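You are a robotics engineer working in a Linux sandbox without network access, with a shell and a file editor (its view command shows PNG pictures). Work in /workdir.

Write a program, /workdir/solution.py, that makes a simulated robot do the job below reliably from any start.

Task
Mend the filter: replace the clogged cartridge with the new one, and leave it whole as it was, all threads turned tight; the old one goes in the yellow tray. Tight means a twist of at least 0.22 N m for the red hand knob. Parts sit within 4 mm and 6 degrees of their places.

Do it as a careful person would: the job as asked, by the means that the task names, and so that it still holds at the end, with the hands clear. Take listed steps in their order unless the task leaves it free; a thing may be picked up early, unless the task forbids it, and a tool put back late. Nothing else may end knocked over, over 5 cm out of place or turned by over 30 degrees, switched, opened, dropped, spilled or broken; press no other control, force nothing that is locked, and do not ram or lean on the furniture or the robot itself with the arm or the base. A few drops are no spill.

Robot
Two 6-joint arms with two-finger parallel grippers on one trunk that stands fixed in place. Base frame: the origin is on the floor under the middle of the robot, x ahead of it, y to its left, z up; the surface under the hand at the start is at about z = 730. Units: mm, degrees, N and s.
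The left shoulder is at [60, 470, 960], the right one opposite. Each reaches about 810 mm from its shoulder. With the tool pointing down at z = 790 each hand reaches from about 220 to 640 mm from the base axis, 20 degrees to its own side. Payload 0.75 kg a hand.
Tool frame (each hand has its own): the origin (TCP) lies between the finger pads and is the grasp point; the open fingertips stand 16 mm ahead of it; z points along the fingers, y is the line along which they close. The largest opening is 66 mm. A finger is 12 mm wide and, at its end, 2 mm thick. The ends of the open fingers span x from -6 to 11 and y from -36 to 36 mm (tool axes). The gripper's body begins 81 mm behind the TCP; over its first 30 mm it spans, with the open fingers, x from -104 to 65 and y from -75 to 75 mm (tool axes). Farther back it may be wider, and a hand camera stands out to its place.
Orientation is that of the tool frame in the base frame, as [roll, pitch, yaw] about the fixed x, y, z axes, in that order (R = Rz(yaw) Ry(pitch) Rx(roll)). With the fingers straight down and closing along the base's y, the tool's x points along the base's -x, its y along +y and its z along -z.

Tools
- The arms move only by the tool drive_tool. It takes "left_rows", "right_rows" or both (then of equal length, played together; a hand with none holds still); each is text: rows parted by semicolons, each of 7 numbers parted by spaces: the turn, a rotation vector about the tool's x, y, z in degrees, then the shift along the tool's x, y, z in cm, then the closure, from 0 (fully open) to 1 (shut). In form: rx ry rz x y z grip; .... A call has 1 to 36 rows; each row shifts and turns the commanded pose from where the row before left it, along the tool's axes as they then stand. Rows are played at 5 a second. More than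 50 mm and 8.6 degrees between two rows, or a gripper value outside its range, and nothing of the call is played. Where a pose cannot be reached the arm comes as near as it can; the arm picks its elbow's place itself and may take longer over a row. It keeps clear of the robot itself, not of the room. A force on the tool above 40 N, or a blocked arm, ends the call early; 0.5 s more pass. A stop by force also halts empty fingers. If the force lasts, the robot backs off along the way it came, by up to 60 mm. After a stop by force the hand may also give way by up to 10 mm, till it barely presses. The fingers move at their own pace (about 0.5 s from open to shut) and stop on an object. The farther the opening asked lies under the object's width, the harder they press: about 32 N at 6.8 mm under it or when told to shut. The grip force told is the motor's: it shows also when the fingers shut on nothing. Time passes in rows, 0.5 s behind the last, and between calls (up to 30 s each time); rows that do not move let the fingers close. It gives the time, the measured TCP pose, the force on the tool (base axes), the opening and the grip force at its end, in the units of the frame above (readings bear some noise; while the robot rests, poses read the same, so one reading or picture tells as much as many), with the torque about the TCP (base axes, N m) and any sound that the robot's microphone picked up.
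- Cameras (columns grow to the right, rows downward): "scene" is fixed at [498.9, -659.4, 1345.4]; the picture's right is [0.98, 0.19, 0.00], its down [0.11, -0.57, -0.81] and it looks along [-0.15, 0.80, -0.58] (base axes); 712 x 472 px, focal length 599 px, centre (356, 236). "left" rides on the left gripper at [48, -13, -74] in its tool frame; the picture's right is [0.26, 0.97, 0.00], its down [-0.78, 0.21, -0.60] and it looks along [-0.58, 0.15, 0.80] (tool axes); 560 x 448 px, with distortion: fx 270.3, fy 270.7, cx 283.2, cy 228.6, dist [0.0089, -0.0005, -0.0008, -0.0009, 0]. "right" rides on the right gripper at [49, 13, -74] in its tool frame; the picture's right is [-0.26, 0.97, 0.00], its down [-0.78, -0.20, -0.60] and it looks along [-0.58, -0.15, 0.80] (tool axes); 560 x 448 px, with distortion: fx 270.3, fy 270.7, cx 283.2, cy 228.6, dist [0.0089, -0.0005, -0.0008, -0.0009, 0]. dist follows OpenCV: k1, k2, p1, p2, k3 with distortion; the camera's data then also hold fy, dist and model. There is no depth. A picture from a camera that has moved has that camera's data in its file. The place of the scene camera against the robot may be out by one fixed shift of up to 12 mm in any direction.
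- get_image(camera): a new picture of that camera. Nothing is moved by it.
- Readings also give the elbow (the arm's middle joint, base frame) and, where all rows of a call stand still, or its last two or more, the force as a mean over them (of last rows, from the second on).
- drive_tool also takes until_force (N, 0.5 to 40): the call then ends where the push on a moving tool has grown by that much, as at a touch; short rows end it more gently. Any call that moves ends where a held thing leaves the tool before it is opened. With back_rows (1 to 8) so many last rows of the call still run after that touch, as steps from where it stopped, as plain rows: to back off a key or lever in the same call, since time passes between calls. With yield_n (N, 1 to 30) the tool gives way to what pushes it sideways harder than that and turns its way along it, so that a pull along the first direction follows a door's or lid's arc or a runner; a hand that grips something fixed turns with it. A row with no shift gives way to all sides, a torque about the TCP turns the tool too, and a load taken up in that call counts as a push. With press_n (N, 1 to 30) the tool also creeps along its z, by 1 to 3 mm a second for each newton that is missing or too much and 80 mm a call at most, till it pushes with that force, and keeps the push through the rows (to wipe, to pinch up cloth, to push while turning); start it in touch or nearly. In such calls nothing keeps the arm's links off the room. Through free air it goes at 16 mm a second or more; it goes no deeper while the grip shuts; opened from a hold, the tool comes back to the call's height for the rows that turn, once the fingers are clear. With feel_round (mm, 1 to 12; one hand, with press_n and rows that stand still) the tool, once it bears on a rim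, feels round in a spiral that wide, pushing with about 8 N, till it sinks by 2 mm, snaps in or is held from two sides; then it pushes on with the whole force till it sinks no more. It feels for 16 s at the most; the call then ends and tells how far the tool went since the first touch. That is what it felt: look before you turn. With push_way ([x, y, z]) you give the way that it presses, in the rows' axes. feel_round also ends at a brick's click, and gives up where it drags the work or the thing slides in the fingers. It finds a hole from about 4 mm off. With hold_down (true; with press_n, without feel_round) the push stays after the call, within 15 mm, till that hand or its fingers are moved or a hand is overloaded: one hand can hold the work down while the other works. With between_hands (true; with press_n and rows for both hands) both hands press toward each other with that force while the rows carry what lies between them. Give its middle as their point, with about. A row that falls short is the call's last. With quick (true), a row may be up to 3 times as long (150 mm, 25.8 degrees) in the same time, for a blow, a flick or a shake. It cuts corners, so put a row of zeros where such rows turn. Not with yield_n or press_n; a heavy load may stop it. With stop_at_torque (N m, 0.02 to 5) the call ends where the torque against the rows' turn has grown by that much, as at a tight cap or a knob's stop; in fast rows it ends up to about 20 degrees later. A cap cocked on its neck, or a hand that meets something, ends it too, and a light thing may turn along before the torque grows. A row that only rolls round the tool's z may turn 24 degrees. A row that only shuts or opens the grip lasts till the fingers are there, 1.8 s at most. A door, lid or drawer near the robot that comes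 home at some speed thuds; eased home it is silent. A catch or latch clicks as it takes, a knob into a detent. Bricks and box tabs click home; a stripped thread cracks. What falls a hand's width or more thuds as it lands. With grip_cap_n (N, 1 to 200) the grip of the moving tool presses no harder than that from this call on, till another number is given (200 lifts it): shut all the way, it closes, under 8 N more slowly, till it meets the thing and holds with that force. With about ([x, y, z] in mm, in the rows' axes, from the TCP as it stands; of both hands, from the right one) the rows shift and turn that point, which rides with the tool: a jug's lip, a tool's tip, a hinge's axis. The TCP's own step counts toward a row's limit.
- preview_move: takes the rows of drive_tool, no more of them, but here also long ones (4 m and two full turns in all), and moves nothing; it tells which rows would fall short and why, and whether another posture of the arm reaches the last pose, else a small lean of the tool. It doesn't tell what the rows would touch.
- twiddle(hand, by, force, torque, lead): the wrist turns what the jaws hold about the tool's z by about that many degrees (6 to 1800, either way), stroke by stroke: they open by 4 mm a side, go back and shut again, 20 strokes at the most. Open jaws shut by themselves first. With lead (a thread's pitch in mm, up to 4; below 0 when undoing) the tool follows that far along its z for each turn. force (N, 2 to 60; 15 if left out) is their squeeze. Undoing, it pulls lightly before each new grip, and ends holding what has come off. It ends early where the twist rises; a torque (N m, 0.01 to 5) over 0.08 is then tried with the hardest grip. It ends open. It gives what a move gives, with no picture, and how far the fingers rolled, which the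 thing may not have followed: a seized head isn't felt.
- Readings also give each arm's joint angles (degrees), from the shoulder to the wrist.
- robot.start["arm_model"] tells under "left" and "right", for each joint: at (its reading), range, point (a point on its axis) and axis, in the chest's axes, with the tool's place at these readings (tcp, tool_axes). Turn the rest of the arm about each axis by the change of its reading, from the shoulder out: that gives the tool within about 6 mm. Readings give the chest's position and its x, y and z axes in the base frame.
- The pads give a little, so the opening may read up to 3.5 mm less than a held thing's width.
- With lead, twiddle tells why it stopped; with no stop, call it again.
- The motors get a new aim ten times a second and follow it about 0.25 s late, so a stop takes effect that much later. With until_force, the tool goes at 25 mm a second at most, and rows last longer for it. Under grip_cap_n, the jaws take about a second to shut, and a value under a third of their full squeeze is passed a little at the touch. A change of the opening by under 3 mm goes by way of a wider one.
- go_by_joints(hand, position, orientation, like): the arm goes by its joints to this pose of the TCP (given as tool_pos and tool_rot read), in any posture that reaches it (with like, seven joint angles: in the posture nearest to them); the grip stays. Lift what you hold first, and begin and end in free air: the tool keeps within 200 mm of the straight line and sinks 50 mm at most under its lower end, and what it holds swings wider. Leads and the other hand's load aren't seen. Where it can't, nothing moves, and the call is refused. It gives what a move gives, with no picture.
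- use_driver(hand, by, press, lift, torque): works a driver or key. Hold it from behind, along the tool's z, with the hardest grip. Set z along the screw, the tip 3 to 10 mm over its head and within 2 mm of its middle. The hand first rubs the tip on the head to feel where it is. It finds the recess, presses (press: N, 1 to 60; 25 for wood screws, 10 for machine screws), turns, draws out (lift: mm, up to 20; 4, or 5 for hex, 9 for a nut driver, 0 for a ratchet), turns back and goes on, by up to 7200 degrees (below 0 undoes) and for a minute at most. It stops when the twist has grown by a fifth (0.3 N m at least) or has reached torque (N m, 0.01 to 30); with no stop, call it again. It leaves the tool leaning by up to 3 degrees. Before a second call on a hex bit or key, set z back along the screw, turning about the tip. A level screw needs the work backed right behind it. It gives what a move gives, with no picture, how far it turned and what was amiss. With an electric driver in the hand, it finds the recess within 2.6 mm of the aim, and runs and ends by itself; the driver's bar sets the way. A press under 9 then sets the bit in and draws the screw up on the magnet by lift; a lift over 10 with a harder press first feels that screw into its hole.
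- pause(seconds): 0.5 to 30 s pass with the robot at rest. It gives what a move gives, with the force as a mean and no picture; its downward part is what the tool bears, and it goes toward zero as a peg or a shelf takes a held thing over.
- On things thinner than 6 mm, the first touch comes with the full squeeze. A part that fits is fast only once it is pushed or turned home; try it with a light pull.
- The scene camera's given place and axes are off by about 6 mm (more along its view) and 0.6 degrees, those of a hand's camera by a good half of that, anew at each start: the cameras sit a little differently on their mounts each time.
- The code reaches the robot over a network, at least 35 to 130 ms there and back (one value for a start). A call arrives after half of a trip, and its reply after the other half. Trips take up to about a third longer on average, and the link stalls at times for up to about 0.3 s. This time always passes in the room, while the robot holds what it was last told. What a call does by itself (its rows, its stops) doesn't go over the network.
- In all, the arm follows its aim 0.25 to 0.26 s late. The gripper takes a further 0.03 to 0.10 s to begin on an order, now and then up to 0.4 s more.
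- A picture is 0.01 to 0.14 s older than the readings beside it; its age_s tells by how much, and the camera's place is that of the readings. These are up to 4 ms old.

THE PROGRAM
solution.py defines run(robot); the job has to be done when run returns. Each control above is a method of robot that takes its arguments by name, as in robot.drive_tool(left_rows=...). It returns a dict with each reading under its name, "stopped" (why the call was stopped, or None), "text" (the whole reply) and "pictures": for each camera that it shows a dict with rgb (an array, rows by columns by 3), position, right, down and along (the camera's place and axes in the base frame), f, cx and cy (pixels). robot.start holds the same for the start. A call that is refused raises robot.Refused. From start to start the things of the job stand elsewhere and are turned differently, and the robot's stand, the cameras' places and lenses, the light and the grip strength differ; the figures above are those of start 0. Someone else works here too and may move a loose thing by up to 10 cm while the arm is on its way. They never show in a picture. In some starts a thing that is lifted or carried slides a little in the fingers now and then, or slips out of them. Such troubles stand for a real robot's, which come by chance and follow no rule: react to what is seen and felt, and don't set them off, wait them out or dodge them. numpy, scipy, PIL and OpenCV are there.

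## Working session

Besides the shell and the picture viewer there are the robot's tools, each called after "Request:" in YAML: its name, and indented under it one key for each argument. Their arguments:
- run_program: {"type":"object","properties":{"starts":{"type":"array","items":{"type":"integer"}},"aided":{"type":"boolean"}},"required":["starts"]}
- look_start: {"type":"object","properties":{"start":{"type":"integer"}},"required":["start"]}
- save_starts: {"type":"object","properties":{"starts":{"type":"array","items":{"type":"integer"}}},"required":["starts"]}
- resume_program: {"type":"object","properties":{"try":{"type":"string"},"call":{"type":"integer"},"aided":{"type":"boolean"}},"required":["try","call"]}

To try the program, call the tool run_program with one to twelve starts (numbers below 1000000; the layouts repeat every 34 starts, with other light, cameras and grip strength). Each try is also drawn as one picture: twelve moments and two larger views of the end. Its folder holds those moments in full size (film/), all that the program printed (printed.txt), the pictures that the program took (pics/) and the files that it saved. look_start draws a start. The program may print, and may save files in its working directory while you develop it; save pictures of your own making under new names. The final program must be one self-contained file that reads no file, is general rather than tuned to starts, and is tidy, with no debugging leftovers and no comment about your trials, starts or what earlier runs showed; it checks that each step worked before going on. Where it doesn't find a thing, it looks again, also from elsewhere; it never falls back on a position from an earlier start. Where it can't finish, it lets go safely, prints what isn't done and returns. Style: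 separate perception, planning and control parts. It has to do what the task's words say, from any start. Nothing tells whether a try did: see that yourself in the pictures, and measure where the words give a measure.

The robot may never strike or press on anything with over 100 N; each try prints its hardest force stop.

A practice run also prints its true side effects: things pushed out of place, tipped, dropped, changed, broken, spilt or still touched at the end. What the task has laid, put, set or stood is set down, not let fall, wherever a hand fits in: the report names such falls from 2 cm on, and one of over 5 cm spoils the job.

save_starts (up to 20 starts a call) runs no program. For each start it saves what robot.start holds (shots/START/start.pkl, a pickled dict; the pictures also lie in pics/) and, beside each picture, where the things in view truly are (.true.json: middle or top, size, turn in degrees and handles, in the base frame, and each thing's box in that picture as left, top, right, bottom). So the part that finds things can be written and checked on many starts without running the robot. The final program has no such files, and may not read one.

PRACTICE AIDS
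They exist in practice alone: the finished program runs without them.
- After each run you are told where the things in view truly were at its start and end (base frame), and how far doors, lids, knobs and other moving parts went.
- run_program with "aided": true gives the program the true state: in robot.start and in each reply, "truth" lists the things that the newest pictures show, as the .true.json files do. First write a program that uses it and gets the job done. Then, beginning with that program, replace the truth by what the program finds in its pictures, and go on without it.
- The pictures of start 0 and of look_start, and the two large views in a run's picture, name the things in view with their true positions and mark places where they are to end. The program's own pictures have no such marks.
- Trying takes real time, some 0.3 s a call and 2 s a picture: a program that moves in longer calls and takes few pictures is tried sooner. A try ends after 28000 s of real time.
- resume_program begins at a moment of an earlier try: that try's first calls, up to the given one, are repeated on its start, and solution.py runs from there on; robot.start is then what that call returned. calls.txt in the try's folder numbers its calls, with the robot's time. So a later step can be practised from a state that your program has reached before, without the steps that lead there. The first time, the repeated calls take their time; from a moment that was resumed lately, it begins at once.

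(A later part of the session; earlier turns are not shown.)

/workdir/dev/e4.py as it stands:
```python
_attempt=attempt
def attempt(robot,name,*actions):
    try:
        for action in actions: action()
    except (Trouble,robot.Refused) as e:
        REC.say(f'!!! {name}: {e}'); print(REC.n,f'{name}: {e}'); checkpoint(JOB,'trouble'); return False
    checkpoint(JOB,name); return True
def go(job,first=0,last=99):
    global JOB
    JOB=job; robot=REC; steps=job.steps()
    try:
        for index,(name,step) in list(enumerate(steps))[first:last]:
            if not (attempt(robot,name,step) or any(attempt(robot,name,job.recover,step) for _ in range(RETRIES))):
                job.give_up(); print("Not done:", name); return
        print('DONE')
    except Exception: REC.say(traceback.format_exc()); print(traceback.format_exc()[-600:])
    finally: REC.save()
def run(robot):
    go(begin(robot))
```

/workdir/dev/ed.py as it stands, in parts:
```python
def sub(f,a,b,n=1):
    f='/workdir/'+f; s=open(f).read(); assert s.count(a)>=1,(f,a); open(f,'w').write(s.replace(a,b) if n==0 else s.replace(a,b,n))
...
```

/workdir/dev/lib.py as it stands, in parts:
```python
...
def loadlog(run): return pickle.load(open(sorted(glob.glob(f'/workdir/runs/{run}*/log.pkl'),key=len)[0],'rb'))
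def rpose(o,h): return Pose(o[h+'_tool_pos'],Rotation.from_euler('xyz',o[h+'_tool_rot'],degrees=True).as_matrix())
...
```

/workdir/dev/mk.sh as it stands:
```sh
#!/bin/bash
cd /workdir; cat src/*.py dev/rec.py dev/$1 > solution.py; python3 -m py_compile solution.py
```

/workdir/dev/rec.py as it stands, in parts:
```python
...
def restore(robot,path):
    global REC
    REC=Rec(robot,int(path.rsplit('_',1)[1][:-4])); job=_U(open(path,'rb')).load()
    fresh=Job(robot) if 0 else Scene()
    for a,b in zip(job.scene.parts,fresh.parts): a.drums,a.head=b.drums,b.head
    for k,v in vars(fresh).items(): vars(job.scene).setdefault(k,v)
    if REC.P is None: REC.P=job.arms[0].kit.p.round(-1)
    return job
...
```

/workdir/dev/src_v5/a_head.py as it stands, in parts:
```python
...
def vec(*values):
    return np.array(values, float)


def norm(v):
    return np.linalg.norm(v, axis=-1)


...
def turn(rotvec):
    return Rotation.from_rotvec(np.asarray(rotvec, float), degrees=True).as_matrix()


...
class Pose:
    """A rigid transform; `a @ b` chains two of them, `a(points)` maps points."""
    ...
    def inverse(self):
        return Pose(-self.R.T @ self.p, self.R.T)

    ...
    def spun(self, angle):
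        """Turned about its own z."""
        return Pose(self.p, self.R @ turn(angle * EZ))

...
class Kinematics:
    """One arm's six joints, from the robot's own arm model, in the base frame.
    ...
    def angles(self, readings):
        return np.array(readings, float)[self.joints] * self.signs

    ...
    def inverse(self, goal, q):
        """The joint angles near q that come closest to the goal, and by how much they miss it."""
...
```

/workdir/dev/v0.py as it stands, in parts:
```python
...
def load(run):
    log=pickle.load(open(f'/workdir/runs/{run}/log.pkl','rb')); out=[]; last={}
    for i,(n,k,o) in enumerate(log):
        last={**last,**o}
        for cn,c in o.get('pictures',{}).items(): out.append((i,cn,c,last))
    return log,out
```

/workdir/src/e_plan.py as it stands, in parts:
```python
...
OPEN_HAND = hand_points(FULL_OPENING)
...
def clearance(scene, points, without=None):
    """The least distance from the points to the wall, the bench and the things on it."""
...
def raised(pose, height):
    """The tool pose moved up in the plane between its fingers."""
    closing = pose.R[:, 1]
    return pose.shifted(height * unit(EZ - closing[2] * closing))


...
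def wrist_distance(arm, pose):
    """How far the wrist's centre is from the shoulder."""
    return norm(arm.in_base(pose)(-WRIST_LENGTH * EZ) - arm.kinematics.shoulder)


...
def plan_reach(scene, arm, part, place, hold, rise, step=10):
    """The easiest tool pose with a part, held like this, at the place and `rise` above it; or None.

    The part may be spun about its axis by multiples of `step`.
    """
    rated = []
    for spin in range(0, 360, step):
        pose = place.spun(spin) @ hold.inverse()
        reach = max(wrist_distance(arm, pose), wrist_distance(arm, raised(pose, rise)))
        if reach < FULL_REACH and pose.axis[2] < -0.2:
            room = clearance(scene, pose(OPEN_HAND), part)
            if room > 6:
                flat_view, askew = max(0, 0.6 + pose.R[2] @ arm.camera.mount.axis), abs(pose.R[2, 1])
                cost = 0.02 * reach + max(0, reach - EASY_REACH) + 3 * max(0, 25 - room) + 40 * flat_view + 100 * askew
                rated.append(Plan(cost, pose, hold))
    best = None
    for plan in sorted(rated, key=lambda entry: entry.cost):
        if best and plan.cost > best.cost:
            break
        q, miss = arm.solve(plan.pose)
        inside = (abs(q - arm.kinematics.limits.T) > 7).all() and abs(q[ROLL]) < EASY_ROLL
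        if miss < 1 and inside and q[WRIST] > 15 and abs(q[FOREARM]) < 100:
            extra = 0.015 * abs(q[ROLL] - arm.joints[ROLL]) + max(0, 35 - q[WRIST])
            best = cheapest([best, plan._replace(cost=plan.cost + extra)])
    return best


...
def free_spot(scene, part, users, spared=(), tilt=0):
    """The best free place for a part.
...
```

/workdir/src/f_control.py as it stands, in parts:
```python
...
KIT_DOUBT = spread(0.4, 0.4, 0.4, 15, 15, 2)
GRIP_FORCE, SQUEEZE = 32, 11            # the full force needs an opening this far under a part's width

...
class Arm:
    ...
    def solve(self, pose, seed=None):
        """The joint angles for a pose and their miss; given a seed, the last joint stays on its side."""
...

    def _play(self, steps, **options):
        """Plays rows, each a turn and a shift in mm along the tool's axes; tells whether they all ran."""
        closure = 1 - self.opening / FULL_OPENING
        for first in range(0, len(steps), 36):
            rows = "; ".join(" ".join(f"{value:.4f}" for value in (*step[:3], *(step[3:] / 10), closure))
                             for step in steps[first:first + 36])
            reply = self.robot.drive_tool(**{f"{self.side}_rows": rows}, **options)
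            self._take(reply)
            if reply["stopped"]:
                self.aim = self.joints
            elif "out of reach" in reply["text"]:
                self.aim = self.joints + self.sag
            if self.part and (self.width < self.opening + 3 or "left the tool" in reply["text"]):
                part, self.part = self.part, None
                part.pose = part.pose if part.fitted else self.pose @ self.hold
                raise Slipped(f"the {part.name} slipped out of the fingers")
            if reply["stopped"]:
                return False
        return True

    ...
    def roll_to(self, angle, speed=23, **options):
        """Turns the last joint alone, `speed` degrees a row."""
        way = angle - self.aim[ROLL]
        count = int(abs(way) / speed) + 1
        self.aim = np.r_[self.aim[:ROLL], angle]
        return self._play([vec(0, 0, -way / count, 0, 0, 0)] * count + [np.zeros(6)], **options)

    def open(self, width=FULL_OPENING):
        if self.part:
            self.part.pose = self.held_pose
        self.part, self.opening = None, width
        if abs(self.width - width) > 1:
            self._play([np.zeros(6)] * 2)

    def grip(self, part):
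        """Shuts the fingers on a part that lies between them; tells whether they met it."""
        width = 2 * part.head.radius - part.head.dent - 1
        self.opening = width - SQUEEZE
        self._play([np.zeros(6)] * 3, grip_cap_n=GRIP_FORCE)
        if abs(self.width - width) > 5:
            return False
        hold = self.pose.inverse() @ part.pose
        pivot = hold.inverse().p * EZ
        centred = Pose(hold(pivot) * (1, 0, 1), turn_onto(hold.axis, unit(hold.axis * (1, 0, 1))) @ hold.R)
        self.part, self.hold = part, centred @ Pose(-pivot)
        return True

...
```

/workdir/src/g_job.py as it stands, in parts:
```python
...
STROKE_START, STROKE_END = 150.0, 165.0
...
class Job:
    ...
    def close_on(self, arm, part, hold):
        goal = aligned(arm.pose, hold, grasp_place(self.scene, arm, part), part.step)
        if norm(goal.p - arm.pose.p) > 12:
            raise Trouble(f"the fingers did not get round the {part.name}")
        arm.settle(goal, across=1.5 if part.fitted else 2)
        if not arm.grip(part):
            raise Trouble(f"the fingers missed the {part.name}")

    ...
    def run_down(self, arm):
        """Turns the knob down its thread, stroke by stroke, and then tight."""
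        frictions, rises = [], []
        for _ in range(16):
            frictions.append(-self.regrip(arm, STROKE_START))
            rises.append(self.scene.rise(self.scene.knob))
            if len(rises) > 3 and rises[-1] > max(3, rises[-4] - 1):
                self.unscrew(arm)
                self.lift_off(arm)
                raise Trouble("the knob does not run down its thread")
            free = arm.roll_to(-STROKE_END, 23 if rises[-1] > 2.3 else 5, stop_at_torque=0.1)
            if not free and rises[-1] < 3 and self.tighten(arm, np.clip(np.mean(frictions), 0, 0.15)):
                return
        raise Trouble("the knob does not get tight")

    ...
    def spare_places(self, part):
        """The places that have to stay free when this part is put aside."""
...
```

```bash
cd /workdir; cat > dev/eq.py <<'EOF'
exec(open('/workdir/dev/lib.py').read())
def table(run,h):
    log,_=loadlog(run); st=log[0][2]; K=Kinematics(st,h); c=rpose(st,h); out=[]; valid=True; up=K.rest
    for i,(n,k,o) in enumerate(log):
        if n!='drive_tool' or h+'_rows' not in k: continue
        rows=[np.array(r.split(),float) for r in k[h+'_rows'].split(';')]
        for r in rows: c=c@Pose(r[3:6]*10,turn(r[:3]))
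        q,_=K.inverse(rpose(o,h),K.angles(o[h+'_joint angles']))
        if o['stopped'] or 'out of reach' in o['text']: valid=False
        u,_=K.inverse(c,q)
        roll=sum(abs(r[2]) for r in rows)>100 and all(abs(r[[0,1,3,4,5]]).max()<1e-6 for r in rows)
        out.append(dict(i=i,q=q,u=u,du=u-up,roll=roll,w=o[h+'_width'],valid=valid,F=np.array(o[h+'_force']),z=o[h+'_tool_pos'][2],n=len(rows),K=K)); up=u
    return out
if __name__=='__main__':
    for run,h in [a.split(':') for a in sys.argv[1:]]:
        print(run,h)
        for e in table(run,h):
            if e['roll'] and e['valid'] and e['w']>45: print(e['i'],'u-q',(e['u']-e['q'])[:5],'q',e['q'][:5].round(1),'F',e['F'])
EOF
python3 dev/eq.py 015_start12:right 015_start9:right 015_start8:left 015_start6:right 015_start33:left
```

```text
015_start12 right
11 u-q [ 0.04 -1.1   0.78  0.11 -0.54] q [53.9 53.6 36.5 -1.9 84.5] F [-4.4 -5.  -2.4]
21 u-q [ 0.08 -1.03  1.09  0.13 -0.77] q [53.9 54.  35.  -1.9 85.1] F [-6.3 -7.7 -1.9]
26 u-q [ 0.09 -0.78  0.01  0.07 -0.4 ] q [53.8 53.7 36.1 -1.9 84.7] F [-4.6 -5.5 -2.3]
33 u-q [ 0.09 -0.97  0.33  0.14 -0.45] q [53.8 53.8 35.3 -1.9 85.3] F [1.9 1.8 0.4]
40 u-q [ 0.05 -1.23  0.82  0.06 -0.55] q [53.8 54.1 34.6 -1.7 85.7] F [6.1 7.9 1.2]
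48 u-q [ 0.08 -1.02  1.69  0.11 -1.06] q [53.8 54.  32.8 -1.8 87. ] F [-5.9 -8.7 -2.2]
59 u-q [ 0.15 -0.75  1.85  0.12 -1.15] q [53.7 52.6 34.7 -1.8 85.6] F [-6.4 -8.6 -1.5]
182 u-q [-0.03 -0.86  2.01  0.05 -1.28] q [53.7 53.6 31.9 -1.3 87.3] F [-5.3 -7.1 -1.8]
201 u-q [ 0.01 -1.33  1.7   0.1  -1.14] q [54.  53.5 34.2 -1.7 86.2] F [-5.7 -7.4 -2.3]
208 u-q [-0.02 -1.76  0.97  0.06 -0.51] q [53.9 54.7 34.4 -1.7 85.8] F [7.4 9.8 1.8]
218 u-q [ 0.02 -1.45  1.34  0.01 -0.76] q [53.9 54.3 34.2 -1.7 85.8] F [6.6 7.9 1.9]
227 u-q [-0.02 -1.67  1.63  0.2  -0.96] q [53.9 54.2 34.1 -1.8 85.8] F [5.9 8.1 0.7]
237 u-q [ 0.04 -1.38  2.65  0.01 -1.51] q [53.9 54.1 33.2 -1.6 86.1] F [1.7 0.9 1.2]
244 u-q [ 0.01 -1.92  0.2   0.11  0.03] q [53.9 54.6 35.7 -1.6 84.3] F [ 0.9  2.2 -3. ]
015_start9 right
10 u-q [-0.03 -1.44  0.74 -0.12 -0.67] q [51.3 53.9 35.   3.7 88.3] F [-5.1 -6.6 -3.2]
18 u-q [ 0.01 -0.88  1.17  0.   -0.82] q [51.3 53.8 34.   3.7 88.6] F [-0.5 -1.5  1.3]
24 u-q [-0.05 -1.    0.84 -0.09 -0.53] q [51.3 53.8 34.1  3.7 88.3] F [5.5 7.1 2.1]
34 u-q [ 0.01 -1.34  1.09 -0.13 -0.5 ] q [51.3 53.6 34.4  3.8 88.1] F [7.1 8.2 1.8]
39 u-q [ 0.03 -1.05  0.63 -0.03 -0.21] q [51.2 53.3 34.8  3.7 87.8] F [6.2 8.8 1.9]
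46 u-q [-0.07 -1.3   0.63 -0.11 -0.37] q [51.2 52.7 35.5  3.9 87.8] F [7.7 9.4 2. ]
56 u-q [-0.05 -0.63  0.62 -0.21 -0.52] q [51.3 52.9 34.8  3.8 88.5] F [-5.9 -8.2 -2. ]
185 u-q [ 0.06 -2.08  2.   -0.08 -1.22] q [51.2 53.4 35.   3.7 88.5] F [ 2.   1.6 -0.7]
191 u-q [ 0.07 -1.61  0.52 -0.28 -0.09] q [51.2 53.  35.6  4.1 87.4] F [ 7.8 10.7  0.4]
201 u-q [ 0.01 -1.45  1.2  -0.12 -0.63] q [51.5 53.8 34.   3.9 88.2] F [2.  3.4 0. ]
208 u-q [ 0.02 -1.23  1.19 -0.26 -0.65] q [51.5 53.3 34.7  4.  87.6] F [1.6 2.1 0.5]
214 u-q [ 0.05 -1.23  1.2  -0.21 -0.71] q [51.5 53.3 34.9  3.9 87.5] F [-3.9 -4.8 -1.9]
221 u-q [-0.02 -1.49  1.96 -0.12 -1.28] q [51.6 53.6 34.3  3.8 87.7] F [-2.7 -4.1 -0.8]
015_start8 left
37 u-q [-0.08 -0.78  0.51  0.22 -0.37] q [45.5 53.2 35.4  0.4 88.8] F [ 1.8 -0.7  0.3]
44 u-q [-0.11 -0.61 -0.01  0.19  0.09] q [45.3 53.7 35.2  0.5 88.2] F [ 1.8 -3.6  0.8]
49 u-q [-0.14 -0.71 -0.06  0.11  0.13] q [45.4 53.8 35.3  0.6 88.2] F [ 7.2 -7.   1.1]
54 u-q [-0.02 -1.17  1.44 -0.14 -1.02] q [45.2 54.3 33.8  0.8 89.3] F [ 3.7 -4.9  1.9]
59 u-q [-0.1  -0.9   0.48  0.15 -0.35] q [45.3 54.  34.7  0.6 88.7] F [-3.4  3.6 -1.6]
67 u-q [-0.   -0.88 -0.35  0.06  0.22] q [45.3 54.3 34.   0.4 89.5] F [-0.7  1.9 -1. ]
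75 u-q [-0.02 -0.77  1.26 -0.04 -0.94] q [45.3 53.7 33.2  0.6 90.7] F [ 1.9 -2.5  0.9]
168 u-q [-0.09 -1.07 -0.31  0.02 -0.04] q [45.4 54.9 33.5  0.4 90.4] F [ 4.  -5.9 -0.1]
175 u-q [-0.05 -0.77 -0.67  0.02  0.16] q [45.3 53.8 34.6  0.6 89.1] F [ 8.6 -8.3  0.7]
182 u-q [-0.04 -0.81 -0.28  0.09 -0.12] q [45.2 54.1 34.3  0.7 89.3] F [ 3.4 -4.1 -0.4]
187 u-q [-0.08 -0.65 -0.46 -0.08 -0.06] q [45.3 54.  34.5  0.8 89.3] F [ 6.8 -8.1  0.3]
192 u-q [-0.05 -0.7   0.7  -0.05 -0.84] q [45.2 54.  33.3  0.8 90.1] F [-4.5  5.4 -1.4]
199 u-q [-0.06 -0.37 -0.29  0.05 -0.05] q [45.2 53.7 35.   0.7 88.5] F [ 1.4 -0.8  0.9]
015_start6 right
10 u-q [ 0.05 -1.12  0.56 -0.05 -0.33] q [50.4 45.2 51.7 -2.  82.2] F [-0.1 -0.6 -0.8]
15 u-q [ 0.05 -1.03  0.5   0.02 -0.52] q [50.4 45.2 51.8 -2.  82.4] F [-3.9 -5.7 -2.1]
21 u-q [-0.03 -1.08  0.5   0.03 -0.51] q [50.4 45.2 51.2 -1.9 83. ] F [-1.1 -1.2 -0.1]
26 u-q [-0.   -1.02  0.92 -0.06 -0.49] q [50.4 45.2 50.8 -1.9 82.9] F [-1.6 -2.3 -0.2]
33 u-q [-0.03 -1.14  0.73  0.04 -0.55] q [50.4 44.9 50.7 -2.1 83. ] F [-1.8 -3.7 -2.3]
41 u-q [-0.05 -0.87  0.47  0.09 -0.3 ] q [50.4 45.  50.2 -2.2 83.8] F [-3.8 -3.8 -1.2]
49 u-q [ 0.   -1.05  0.54 -0.15 -0.34] q [50.4 45.  50.7 -1.9 83.4] F [-3.9 -4.6 -1.6]
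015_start33 left
9 u-q [-0.02 -1.08  0.33  0.44 -0.08] q [40.4 29.7 79.6  2.2 72.1] F [ 0.6 -1.2  0. ]
15 u-q [-0.09 -0.89  0.08  0.35  0.06] q [40.5 29.5 79.8  2.3 71.4] F [ 4.5 -4.3  0.1]
20 u-q [ 0.01 -0.85  0.24  0.38 -0.39] q [40.4 29.5 79.7  2.2 71.9] F [ 1.3 -0.2 -0.3]
26 u-q [ 0.02 -0.77  0.29  0.2  -0.3 ] q [40.5 29.5 79.   2.4 72.6] F [-0.2  0.1  0.7]
31 u-q [ 0.   -0.68  0.28  0.32 -0.13] q [40.5 29.4 79.   2.2 72.5] F [ 2.1 -2.4  1.1]
39 u-q [-0.13 -0.86  0.31  0.36 -0.22] q [40.6 29.1 79.1  2.2 72.5] F [ 0.6 -1.4 -0.9]
46 u-q [-0.07 -0.77  0.12  0.32 -0.23] q [40.6 28.6 79.7  2.2 72.2] F [ 1.3 -0.6  0.3]
149 u-q [-0.08 -0.59 -0.4   0.32  0.27] q [40.7 29.5 78.8  2.2 73.1] F [ 1.4 -0.1 -0.8]
155 u-q [-0.04 -0.59 -0.42  0.33  0.11] q [40.6 29.5 78.6  2.4 73.4] F [-1.5  1.7 -1.3]
160 u-q [-0.02 -0.6  -0.49  0.41  0.24] q [40.5 29.5 78.6  2.3 73.2] F [-0.9  0.6 -1.5]
165 u-q [-0.05 -0.65 -0.41  0.33  0.15] q [40.6 29.6 78.6  2.3 73.3] F [ 0.5 -1.1 -0.1]
170 u-q [-0.07 -0.63 -0.51  0.18  0.32] q [40.6 29.5 78.7  2.5 73.1] F [-1.8  1.  -2.6]
177 u-q [-0.08 -0.5  -0.55  0.36  0.21] q [40.5 29.6 79.1  2.4 72.6] F [-1.8  1.8 -1.5]
```

```bash
cd /workdir; cat dev/mock.py | head -60; cat dev/e6.py; ls runs/015_start8/ runs/015_start9 runs/015_start12 | grep ck_ | tr '\n' ' '; cat runs/015_start9/printed.txt runs/015_start12/printed.txt
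```

```text
"""planning-only check of the job on all layouts: the arms teleport, vision is the truth"""
exec(open('/workdir/dev/lib.py').read())
import json,time
class R: pass
class Pic: located=True
def _play(self,steps,**o):
    self.joints=self.aim.copy(); self.read=self.kinematics.forward(self.joints)
    self.width=2*self.part.head.radius-1 if self.part else 66*(1-self.closure); self.rows=getattr(self,'rows',0)+len(steps)+3; return True
Arm._play=_play
JOINT_SAG*=0; JOINT_SLACK*=0
Arm.look=lambda self,data=None: Pic()
def _grip(self,part):
    self.closure=1; self.part=part; self.hold=self.pose.inverse()@part.pose; self.width=2*part.head.radius-1; return True
Arm.grip=_grip
def _find(self,p,part):
    if part.fitted: part.pose=Pose(self.on_stud(part.seat).p,part.pose.R)
    return True
Scene.find=_find
Scene.find_tray=lambda self,p: True
Job.unscrew=lambda self,arm: None
Job.comes_free=lambda self,arm: False
Job.run_down=lambda self,arm: None
Scene.find_pot=lambda self,p: True
Scene.find_stud=lambda self,p: self.on_stud(0)
def _st(self,arm):
    self.bring_over_stud(arm); self.thread_on(arm,0*EZ,1); arm.roll_to(-STROKE_END); arm.move(aligned(arm.pose,arm.hold,self.scene.on_stud(arm.part.seat))); arm.part.fitted=True
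Job.start_thread=_st
OUT=[]
_sd=Job.set_down
def sd(self,arm,place,*a,**k):
    p=plan_reach(self.scene,arm,arm.part,place,arm.hold,hover_height(arm.part)); OUT.append(f"{arm.side[0]}:{arm.part.name[:3]}->({place.p[0]:.0f},{place.p[1]:.0f}){'' if place.axis[2]>.9 else 'lying%.0f'%bearing(place.axis)}c{p.cost if p else -1:.0f}"+(f"q{arm.solve(p.pose)[0][3:].round()}" if p and p.pose.axis[2]>-.9 else '')); _sd(self,arm,place,*a,**k)
Job.set_down=sd
_pk=Job.pick
def pk(self,arm,part,plan):
    OUT.append(f"{arm.side[0]}^{part.name[:3]} c{plan.cost:.0f}"+(f" lean{np.degrees(np.arctan2(plan.hold.axis[0],-plan.hold.axis[2])):.0f} yz{plan.pose.R[2,1]:.2f} q{arm.solve(plan.pose)[0][3:].round()}" if not part.upright else '')); return _pk(self,arm,part,plan)
Job.pick=pk
def setup(s):
    r=R(); r.start=st=pickle.load(open(f'/workdir/shots/{s}/start.pkl','rb')); T={}
    for c in ('scene','left','right'):
        for t in json.load(open(f'/workdir/shots/{s}/pics/000_{c}.true.json'))['things']:
            if 'centre' in t: T[t['name']]=t
    P=vec(*T['filter kit board']['centre'][:2],0)+(10,0,0); j=Job(r); n=T['new cartridge']
    for a in j.arms: a.kit=Pose(P)
    j.scene.stand=STAND_EDGE-P
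    Rn=turn((n['yaw']+90)*EZ)@turn(n['tilt']*EY)
    if n['tilt'] and Rn[:2,2]@(vec(*n['centre'])-P)[:2]<0: Rn=Rn@UPSIDE_DOWN
    j.scene.new.pose=Pose(vec(*n['centre'])-P-Rn@(42.5*EZ),Rn)
    j.near=min(j.arms,key=lambda a:norm(to_shoulder(a,0*EZ))+20*(a.side=='left'))
    return j,P
if __name__=='__main__':
  for s in [int(a) for a in sys.argv[1:]] or range(34):
    j,P=setup(s); OUT.clear(); t0=time.time()
    try:
        for name,step in j.steps()[1:]: step()
    except Trouble as e: OUT.append(f'!!! {name}: {e}')
    print(s,P[:2],j.near.side,*OUT,f'{time.time()-t0:.1f}s rows',sum(getattr(a,'rows',0) for a in j.arms),flush=True)
def run(robot):
    job=restore(robot,'/workdir/runs/010_start33/ck_150.pkl')
    arm,knob,scene=job.near,job.scene.knob,job.scene
    try:
        scene.find_stud(arm.look())
        job.screw_on_knob()
        checkpoint(job,'started')
        for k in range(10):
            job.regrip(arm,STROKE_START)
            checkpoint(job,'regripped')
            if not arm.roll_to(-STROKE_END,speed=23 if scene.rise(knob)>2.3 else 5,stop_at_torque=0.1): break
        checkpoint(job,'seated')
        for k in range(25):
            arm.roll_to(arm.aim[ROLL]-2)
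            if abs(arm.twist)>0.42 or arm.aim[ROLL]<-168: break
        arm.look()
        for k in range(22):
            arm.roll_to(arm.aim[ROLL]+2)
        arm.look()
    except Exception: REC.say(traceback.format_exc()); print(traceback.format_exc()[-400:])
    finally: REC.save()
ck_0.pkl ck_111.pkl ck_128.pkl ck_157.pkl ck_183.pkl ck_259.pkl ck_260.pkl ck_72.pkl ck_84.pkl ck_0.pkl ck_102.pkl ck_117.pkl ck_133.pkl ck_152.pkl ck_212.pkl ck_213.pkl ck_28.pkl ck_81.pkl ck_90.pkl ck_0.pkl ck_116.pkl ck_133.pkl ck_162.pkl ck_234.pkl ck_235.pkl ck_67.pkl ck_80.pkl checkpoint find the kit call 0 t 0.0
checkpoint stand up the new cartridge call 0 t 0.0
checkpoint take off the knob call 67 t 126.8
checkpoint take off the hood call 80 t 149.8
checkpoint put the old cartridge in the tray call 116 t 216.6
checkpoint fit the new cartridge call 133 t 246.8
checkpoint fit the hood call 162 t 290.4
checkpoint screw on the knob call 234 t 447.0
checkpoint clear the hands call 235 t 451.6
DONE
checkpoint find the kit call 0 t 0.0
checkpoint stand up the new cartridge call 0 t 0.0
checkpoint take off the knob call 72 t 131.3
checkpoint take off the hood call 84 t 151.6
checkpoint put the old cartridge in the tray call 111 t 205.4
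checkpoint fit the new cartridge call 128 t 235.2
checkpoint fit the hood call 157 t 278.4
183 screw on the knob: the fingers did not get round the knob
checkpoint trouble call 183 t 318.6
checkpoint screw on the knob call 259 t 468.8
checkpoint clear the hands call 260 t 473.6
DONE
```

```bash
cd /workdir; cat > dev/ck.py <<'EOF'
exec(open('/workdir/dev/lib.py').read())
class _U(pickle.Unpickler):
    def persistent_load(s,i): return None if i=='robot' else globals()[i[4:]]
def load_ck(path): return _U(open('/workdir/runs/'+path,'rb')).load()
EOF
cat > /tmp/a.py <<'EOF'
exec(open('/workdir/dev/ck.py').read())
j=load_ck('015_start8/ck_81.pkl'); s=j.scene; a=j.near
print(a.hold.p,a.hold.axis,a.joints,s.new.pose.p,s.new.upright)
sp=j.spare_places(s.knob); print([(p.name,q.p) for p,q in sp])
try: print(free_spot(s,s.knob,[(a,a.hold)],sp).p)
except Trouble as e: print(e)
place=Pose(vec(30,120,742))
print(plan_reach(s,a,s.knob,place,a.hold,34,20))
for spin in range(0,360,40):
    pose=place.spun(spin)@a.hold.inverse()
    print(spin,wrist_distance(a,pose).round(),clearance(s,pose(OPEN_HAND),s.knob),a.solve(pose))
EOF
python3 /tmp/a.py
```

```text
[ 0.14 -0.   17.58] [ 0.06  0.   -1.  ] [ 45.22  52.54  33.38   0.63  90.26 164.68] [-86.08 -49.6  741.55] True
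[('hood', array([-80., 120., 742.]))]
there is no free place for the knob
None
0 540.0 5.572262617895376 (array([32.63, 52.65, 64.04,  4.05, 65.73, 68.68]), 0.0019843743446131446)
40 532.0 5.572262617895376 (array([ 32.61,  50.95,  67.48,   4.24,  61.78, 108.42]), 0.005505772184441028)
80 525.0 5.572262617895376 (array([ 33.19,  49.7 ,  70.02,   2.67,  58.71, 149.72]), 5.254063953257068e-05)
120 524.0 1.0555542126051165 (array([  34.1 ,   49.42,   70.59,    0.01,   58.  , -167.96]), 6.022565527813008e-05)
160 528.0 -3.322355547486154 (array([  34.89,   50.23,   68.95,   -2.27,   60.01, -126.01]), 3.73527960149428e-05)
200 536.0 -19.37012660379935 (array([ 35.19,  51.8 ,  65.77,  -2.99,  63.74, -85.5 ]), 0.0023879159730928056)
240 544.0 -19.370126603855397 (array([ 34.86,  53.42,  62.48,  -2.  ,  67.44, -46.4 ]), 0.0012561343128054015)
280 548.0 -3.3223555476293996 (array([34.09, 54.31, 60.66,  0.09, 69.41, -8.09]), 0.0009992167889066067)
320 547.0 1.3903224938579157 (array([33.21, 54.  , 61.3 ,  2.41, 68.74, 30.07]), 0.0011553045005076585)
```

```bash
cd /workdir; cat > dev/pot.py <<'EOF'
exec(open('/workdir/dev/lib.py').read())
import re
for run in sys.argv[1:]:
    log,looks=loadlog(run); last=None; out=[]
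    for i,(n,k,o) in enumerate(log):
        for t in o.get('truth') or []:
            if t['name']=='dust filter pot' and 'centre' in t:
                c=np.r_[t['centre'][:2],t['yaw']]
                if last is None: first=last=c
                if abs(c-last).max()>0.6: out.append(f"{i}:{(c-first).round(1)}"); last=c
    print(run,*out)
EOF
python3 dev/pot.py $(ls runs | grep -E '^01[45]'); awk '$1>=178 && $1<=193' runs/015_start9/trace.txt | cut -c1-190;  awk '$1>=221' runs/015_start9/trace.txt | cut -c1-190
```

```text
014_start0 265:[1. 0. 0.] 266:[0. 0. 0.]
014_start2 56:[ 0. -1.  0.] 72:[ 1. -1.  0.]
014_start21 217:[1. 0. 0.] 229:[ 1. -1.  0.]
014_start27 154:[ 0. -1.  0.] 181:[0. 0. 0.] 209:[ 0. -1.  0.] 210:[0. 0. 0.] 217:[ 0. -1.  0.] 221:[0. 0. 0.]
014_start4 210:[1. 1. 0.] 224:[ 1.  1. -1.]
014_start7
014_start8 103:[-18. -33.  28.] 106:[-19. -33.  28.]
014_start9 36:[1. 0. 0.] 59:[3. 0. 0.] 60:[1. 0. 0.] 73:[2. 0. 0.]
015_start1 76:[0. 1. 0.] 77:[0. 0. 0.] 82:[0. 1. 0.] 190:[1. 0. 0.]
015_start10 184:[ 0.  0. -1.]
015_start12 44:[0. 1. 0.] 199:[ 0.  1. -1.] 235:[ 0.  2. -1.] 241:[-2.  4. -3.]
015_start13 179:[1. 0. 0.] 186:[ 1. -1.  0.]
015_start16
015_start28
015_start3 168:[1. 0. 0.] 173:[ 1. -1.  0.] 183:[1. 0. 0.] 184:[ 1. -1.  0.] 185:[1. 0. 0.] 190:[ 1. -1.  0.]
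015_start32
015_start33
015_start6 171:[ 1. -1. -1.] 182:[ 2. -1. -1.] 188:[ 2. -1. -2.]
015_start8 64:[1. 0. 0.] 165:[1. 0. 1.] 203:[1. 0. 0.]
015_start9 189:[-1.  1. -3.] 190:[-1.  3. -3.] 225:[ 0.  4. -4.]
178 r t316.7 r4 p[ -1.3  -3.2 902.8] q[ 51.2  53.1  34.4   3.6  89.1 164.7] F[ 9.1 11.1  1.4] Tz-0.03 w37.0 held[  0.3  -1.6 884.6][-2.5 -3.1]  
179 r t318.1 r4 p[ -0.2  -1.1 908.1] q[ 51.2  53.   33.8   3.6  89.1 164.7] F[7.  9.8 1.1] Tz-0.00 w37.0 held[  1.6   0.7 889.9][-3.  -3.8]  
180 r t319.9 r6 p[ -1.5  -1.8 899.6] q[ 51.3  53.7  33.9   3.6  89.2 164.7] F[-6.4 -9.   1.4] Tz0.03 w37.0 held[  0.1  -0.2 881.4][-2.4 -3.1]  
181 r t323.7 r16 p[ -1.4  -1.3 896.1] q[  51.4   54.2   33.7    3.4   89.1 -164.6] F[-0.7  0.   3.9] Tz-0.04 w36.8 held[ -0.3   0.6 877.9][-2.2 -2.8]  
181 == comes_free right
182 r t325.5 r6 p[ -1.5  -2.1 896.8] q[  51.3   53.4   35.     3.7   88.3 -164.6] F[14.8 17.4 -9.9] Tz0.00 w36.8 held[ -0.4  -0.1 878.6][-2.1 -3.1]  
183 r t326.4 r1 p[ -1.5  -1.9 896.4] q[  51.3   53.3   35.3    3.7   88.  -164.6] F[ 0.  -0.3 -5.9] Tz-0.03 w36.8 held[ -0.4   0.1 878.2][-2.2 -3.2]  
183 == run_down right
183 == regrip right 150.0
184 r t327.6 r2 p[ -2.4  -2.1 896.7] q[  51.3   53.3   35.4    3.9   88.1 -164.6] F[-2.5 -1.7 -2.2] Tz-0.02 w51.8 tilt[2.2 2.7]  
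185 r t331.4 r16 p[ -2.   -2.9 897.4] q[ 51.2  53.4  35.    3.7  88.5 160.4] F[ 2.   1.6 -0.7] Tz0.01 w51.8 tilt[2.2 2.5]  
186   look r 1 b84/84 pl21/21 dq[ 1.2  0.2  0.2 -3.5 -0.3  4. ] err[ 0.  -0.5 -0.2  3.9  1.2 -0.1] pot[ 0.3 -0.7] y-0.1 T(0 0 813 y-90 t0) 
186   follow knob True [ -0.4  -0.7 891.7] tilt0 T(0 0 891 y-87 t0)
187 r t332.9 r4 p[ -0.5   0.4 902.2] q[ 51.2  53.6  33.7   4.   88.8 162.4] F[1.8 1.8 0. ] Tz0.01 w51.8 tilt[2.5 3.4]  
188 r t334.4 r3 p[  0.7  -0.1 902.2] q[ 51.1  53.5  33.8   4.   88.6 162.4] F[ 0.3 -0.8  0.8] Tz-0.01 w37.0 tilt[2.6 3.4]  
189 r t340.6 r16 p[ -1.4   1.1 901.1] q[  51.4   53.    35.     3.8   87.7 -164. ] F[-1.3 -1.2 -1.9] Tz-0.08 w36.2 held[ -1.1  -0.2 878.7][-1.6  0.5] {'stop_at_torque': 0.1} 
189 == regrip right 150.0
190 r t341.8 r2 p[ -1.3   0.5 899.9] q[  51.3   53.1   35.     3.9   87.8 -164.7] F[8.  9.8 1. ] Tz-0.04 w52.2 tilt[2.7 3.4]  
191 r t345.6 r16 p[ -1.   -0.6 897.5] q[ 51.2  53.   35.6   4.1  87.4 159.9] F[ 7.8 10.7  0.4] Tz0.00 w52.2 tilt[2.4 3.4]  
192   look r 1 b83/83 pl15/25 dq[ 1.2  0.2  0.2 -3.5 -0.3  4. ] err[ 0.  -0.5 -0.3  4.1  0.8 -0.1] pot[-0.3  0.7] y-2.1 T(-1 3 813 y-93 t0) 
192   follow knob True [ -1.3   1.8 890.7] tilt0 T(-1 3 890 y-53 t0)
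193 r t347.1 r4 p[  0.1   4.2 899.4] q[ 51.1  53.   35.4   4.9  86.3 160. ] F[6.  8.4 1.8] Tz0.01 w52.2 tilt[2.6 4.9]  
221 r t420.8 r16 p[ -1.7   2.7 898.8] q[ 51.6  53.6  34.3   3.8  87.7 159.9] F[-2.7 -4.1 -0.8] Tz0.01 w52.0 tilt[2.8 3.6]  
222   look r 1 b80/80 pl21/22 dq[ 1.2  0.2  0.2 -3.5 -0.3  4. ] err[ 0.  -0.5 -0.2  3.9  0.3 -0.1] pot[-0.7  2. ] y-3.6 T(-1 3 813 y-93 t0) 
222   follow knob True [ -1.3   1.9 886.1] tilt0 T(-1 3 886 y90 t0)
223 r t422.4 r4 p[ -1.9   2.6 893. ] q[ 51.5  53.6  35.4   4.   86.7 159.7] F[-2.9 -2.  -1.2] Tz-0.01 w52.0 tilt[2.7 3.6]  
224 r t423.8 r3 p[ -1.3   1.7 893.5] q[ 51.4  53.7  35.2   3.9  87.  159.8] F[5.8 8.2 6.3] Tz0.00 w37.0 tilt[2.7 3.5]  
226 r t438.8 r66 p[ -2.2   1.4 893.1] q[ 51.6  53.7  35.3   3.8  87.2 -64.7] F[2.7 2.9 3.4] Tz0.21 w37.0 held[ -0.    2.3 873.7][-6.8 -2.6] {'stop_at_torque': 0.1} stopped in row 10 (right h
226 == tighten right 0.006657124992370589
227 r t439.8 r2 p[ -2.4   1.2 893.2] q[ 51.6  53.6  35.5   3.8  87.1 -64.7] F[ -7.2 -10.4  -2. ] Tz-0.16 w37.0 held[ -0.2   2.1 873.8][-6.8 -2.6]  
228 r t440.8 r2 p[ -2.4   1.2 893.2] q[ 51.6  53.5  35.5   3.7  87.1 -66.9] F[-1.6 -2.9 -0.5] Tz-0.25 w37.0 held[ -0.2   2.  873.9][-6.9 -2.4]  
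229 r t441.8 r2 p[ -2.4   1.2 893.2] q[ 51.6  53.6  35.5   3.6  87.1 -68.8] F[-3.4 -3.2  0.2] Tz-0.29 w37.0 held[ -0.2   2.  873.9][-6.9 -2.2]  
230 r t442.8 r2 p[ -2.3   1.4 893.1] q[ 51.6  53.6  35.5   3.6  87.  -70.4] F[7.6 9.3 8.3] Tz-0.32 w37.0 held[ -0.1   2.2 873.8][-6.9 -2.1]  
231 r t443.8 r2 p[ -2.5   1.3 893.1] q[ 51.7  53.5  35.6   3.5  87.  -72.3] F[-4.3 -6.2  0.2] Tz-0.36 w37.0 held[ -0.3   2.  873.8][-6.9 -1.9]  
232 r t445.0 r2 p[ -3.    0.9 893.5] q[ 51.7  53.6  35.3   3.5  87.4 -73.8] F[-6.9 -8.1 -2.2] Tz-0.03 w66.0 tilt[2.7 2.9]  
233 r t447.0 r7 p[ -4.7  -1.2 933.9] q[ 51.6  53.5  27.8   3.8  94.9 -73.2] F[6.8 9.7 2.1] Tz-0.01 w66.0 tilt[2.7 3.2]  
234   look r 1 b104/105 pl33/33 dq[ 1.2  0.2  0.2 -3.5 -0.3  4. ] err[ 0.  -0.4 -0.2  3.3  1.4 -1.3] pot[-1.1  2.6] y-3.7 T(0 4 813 y-94 t0) 
234   follow knob True [ -1.9   3.1 884. ] tilt0 T(0 4 885 y-142 t0)
234 == clear_hands
234 == park right
235 r t451.6 r19 p[-122.9 -424.4 1030.8] q[  8.5 -23.1 118.    4.6  83.9 -71.5] F[-2.9 -1.1 -2.1] Tz-0.00 w66.0 tilt[1.4 1.2]  
235 == park left
```

```bash
cd /workdir; cp -r src dev/src_v6; cat dev/ed.py; cat > /tmp/e.py <<'EOF'
exec(open('/workdir/dev/ed.py').read())
F='src/f_control.py'; G='src/g_job.py'; E='src/e_plan.py'
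sub(F,'''GRIP_FORCE, SQUEEZE = 32, 11            # the full force needs an opening this far under a part's width''',
'''FIRM_GRIP, LIGHT_GRIP = 32, 14          # a light grip lets the turning knob wobble, so the pot is not rocked
SQUEEZE = 11                            # the firm grip needs an opening this far under a part's width''')
sub(F,'def _play(self, steps, **options):','def _play(self, steps, grip=FIRM_GRIP, **options):')
sub(F,'''rows}, **options)''','''rows}, grip_cap_n=grip, **options)''')
sub(F,'''self._play([np.zeros(6)] * 3, grip_cap_n=GRIP_FORCE)''','''self._play([np.zeros(6)] * 3)''')
sub(G,'''        if norm(goal.p - arm.pose.p) > 12:''','''        if norm((goal.p - arm.pose.p) * (1, 1, 0.5)) > 12:''')
sub(G,'''                arm.roll_to(-STROKE_END)
''','''                arm.roll_to(-STROKE_END, grip=LIGHT_GRIP)
''')
sub(G,'''else 5, stop_at_torque=0.1)''','''else 5, grip=LIGHT_GRIP, stop_at_torque=0.1)''')
sub(E,'''    rated = []
    for spin''','''    rated, drop = [], 6 if part and arm.part is part else 0     # a deep hold brings the fingertips down first
    for spin''')
sub(E,'''clearance(scene, pose(OPEN_HAND), part)''','''clearance(scene, raised(pose, drop)(OPEN_HAND), part)''')
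EOF
python3 /tmp/e.py; python3 /tmp/a.py | head -4
cat > dev/e7.py <<'EOF'
def run(robot):
    import glob
    t=robot.start['t']; want=robot.start['right_tool_pos']
    for path in CKS:
        job=restore(robot,path)
        if all(norm(a.read.p-vec(*robot.start[a.side+'_tool_pos']))<0.7 for a in job.arms): break
    else: print('no checkpoint fits'); return
    print(path); go(job,FIRST)
CKS=['/workdir/runs/015_start9/ck_162.pkl','/workdir/runs/015_start12/ck_157.pkl','/workdir/runs/015_start6/ck_%d.pkl']
FIRST=7
EOF
cat runs/015_start6/printed.txt
```

```text
def sub(f,a,b,n=1):
    f='/workdir/'+f; s=open(f).read(); assert s.count(a)>=1,(f,a); open(f,'w').write(s.replace(a,b) if n==0 else s.replace(a,b,n))
def cut(f,a,b,new):
    f='/workdir/'+f; s=open(f).read(); i=s.index(a); j=s.index(b,i) if b else len(s); open(f,'w').write(s[:i]+new+s[j:])
[ 0.14 -0.   17.58] [ 0.06  0.   -1.  ] [ 45.22  52.54  33.38   0.63  90.26 164.68] [-86.08 -49.6  741.55] True
[('hood', array([-80., 120., 742.]))]
[ 40. 120. 742.]
Plan(cost=np.float64(51.78654392500901), pose=<__main__.Pose object at 0x7f933b75bdd0>, hold=<__main__.Pose object at 0x7f933bbbe140>)
checkpoint find the kit call 0 t 0.0
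checkpoint stand up the new cartridge call 0 t 0.0
checkpoint take off the knob call 60 t 119.2
66 take off the hood: the hood slipped out of the fingers
checkpoint trouble call 66 t 130.5
checkpoint take off the hood call 82 t 155.4
checkpoint put the old cartridge in the tray call 107 t 207.4
checkpoint fit the new cartridge call 123 t 237.4
checkpoint fit the hood call 144 t 271.7
checkpoint screw on the knob call 208 t 404.2
checkpoint clear the hands call 209 t 408.6
DONE
```

```bash
cd /workdir; dev/mk.sh e4.py
```

```text
(no output)
```

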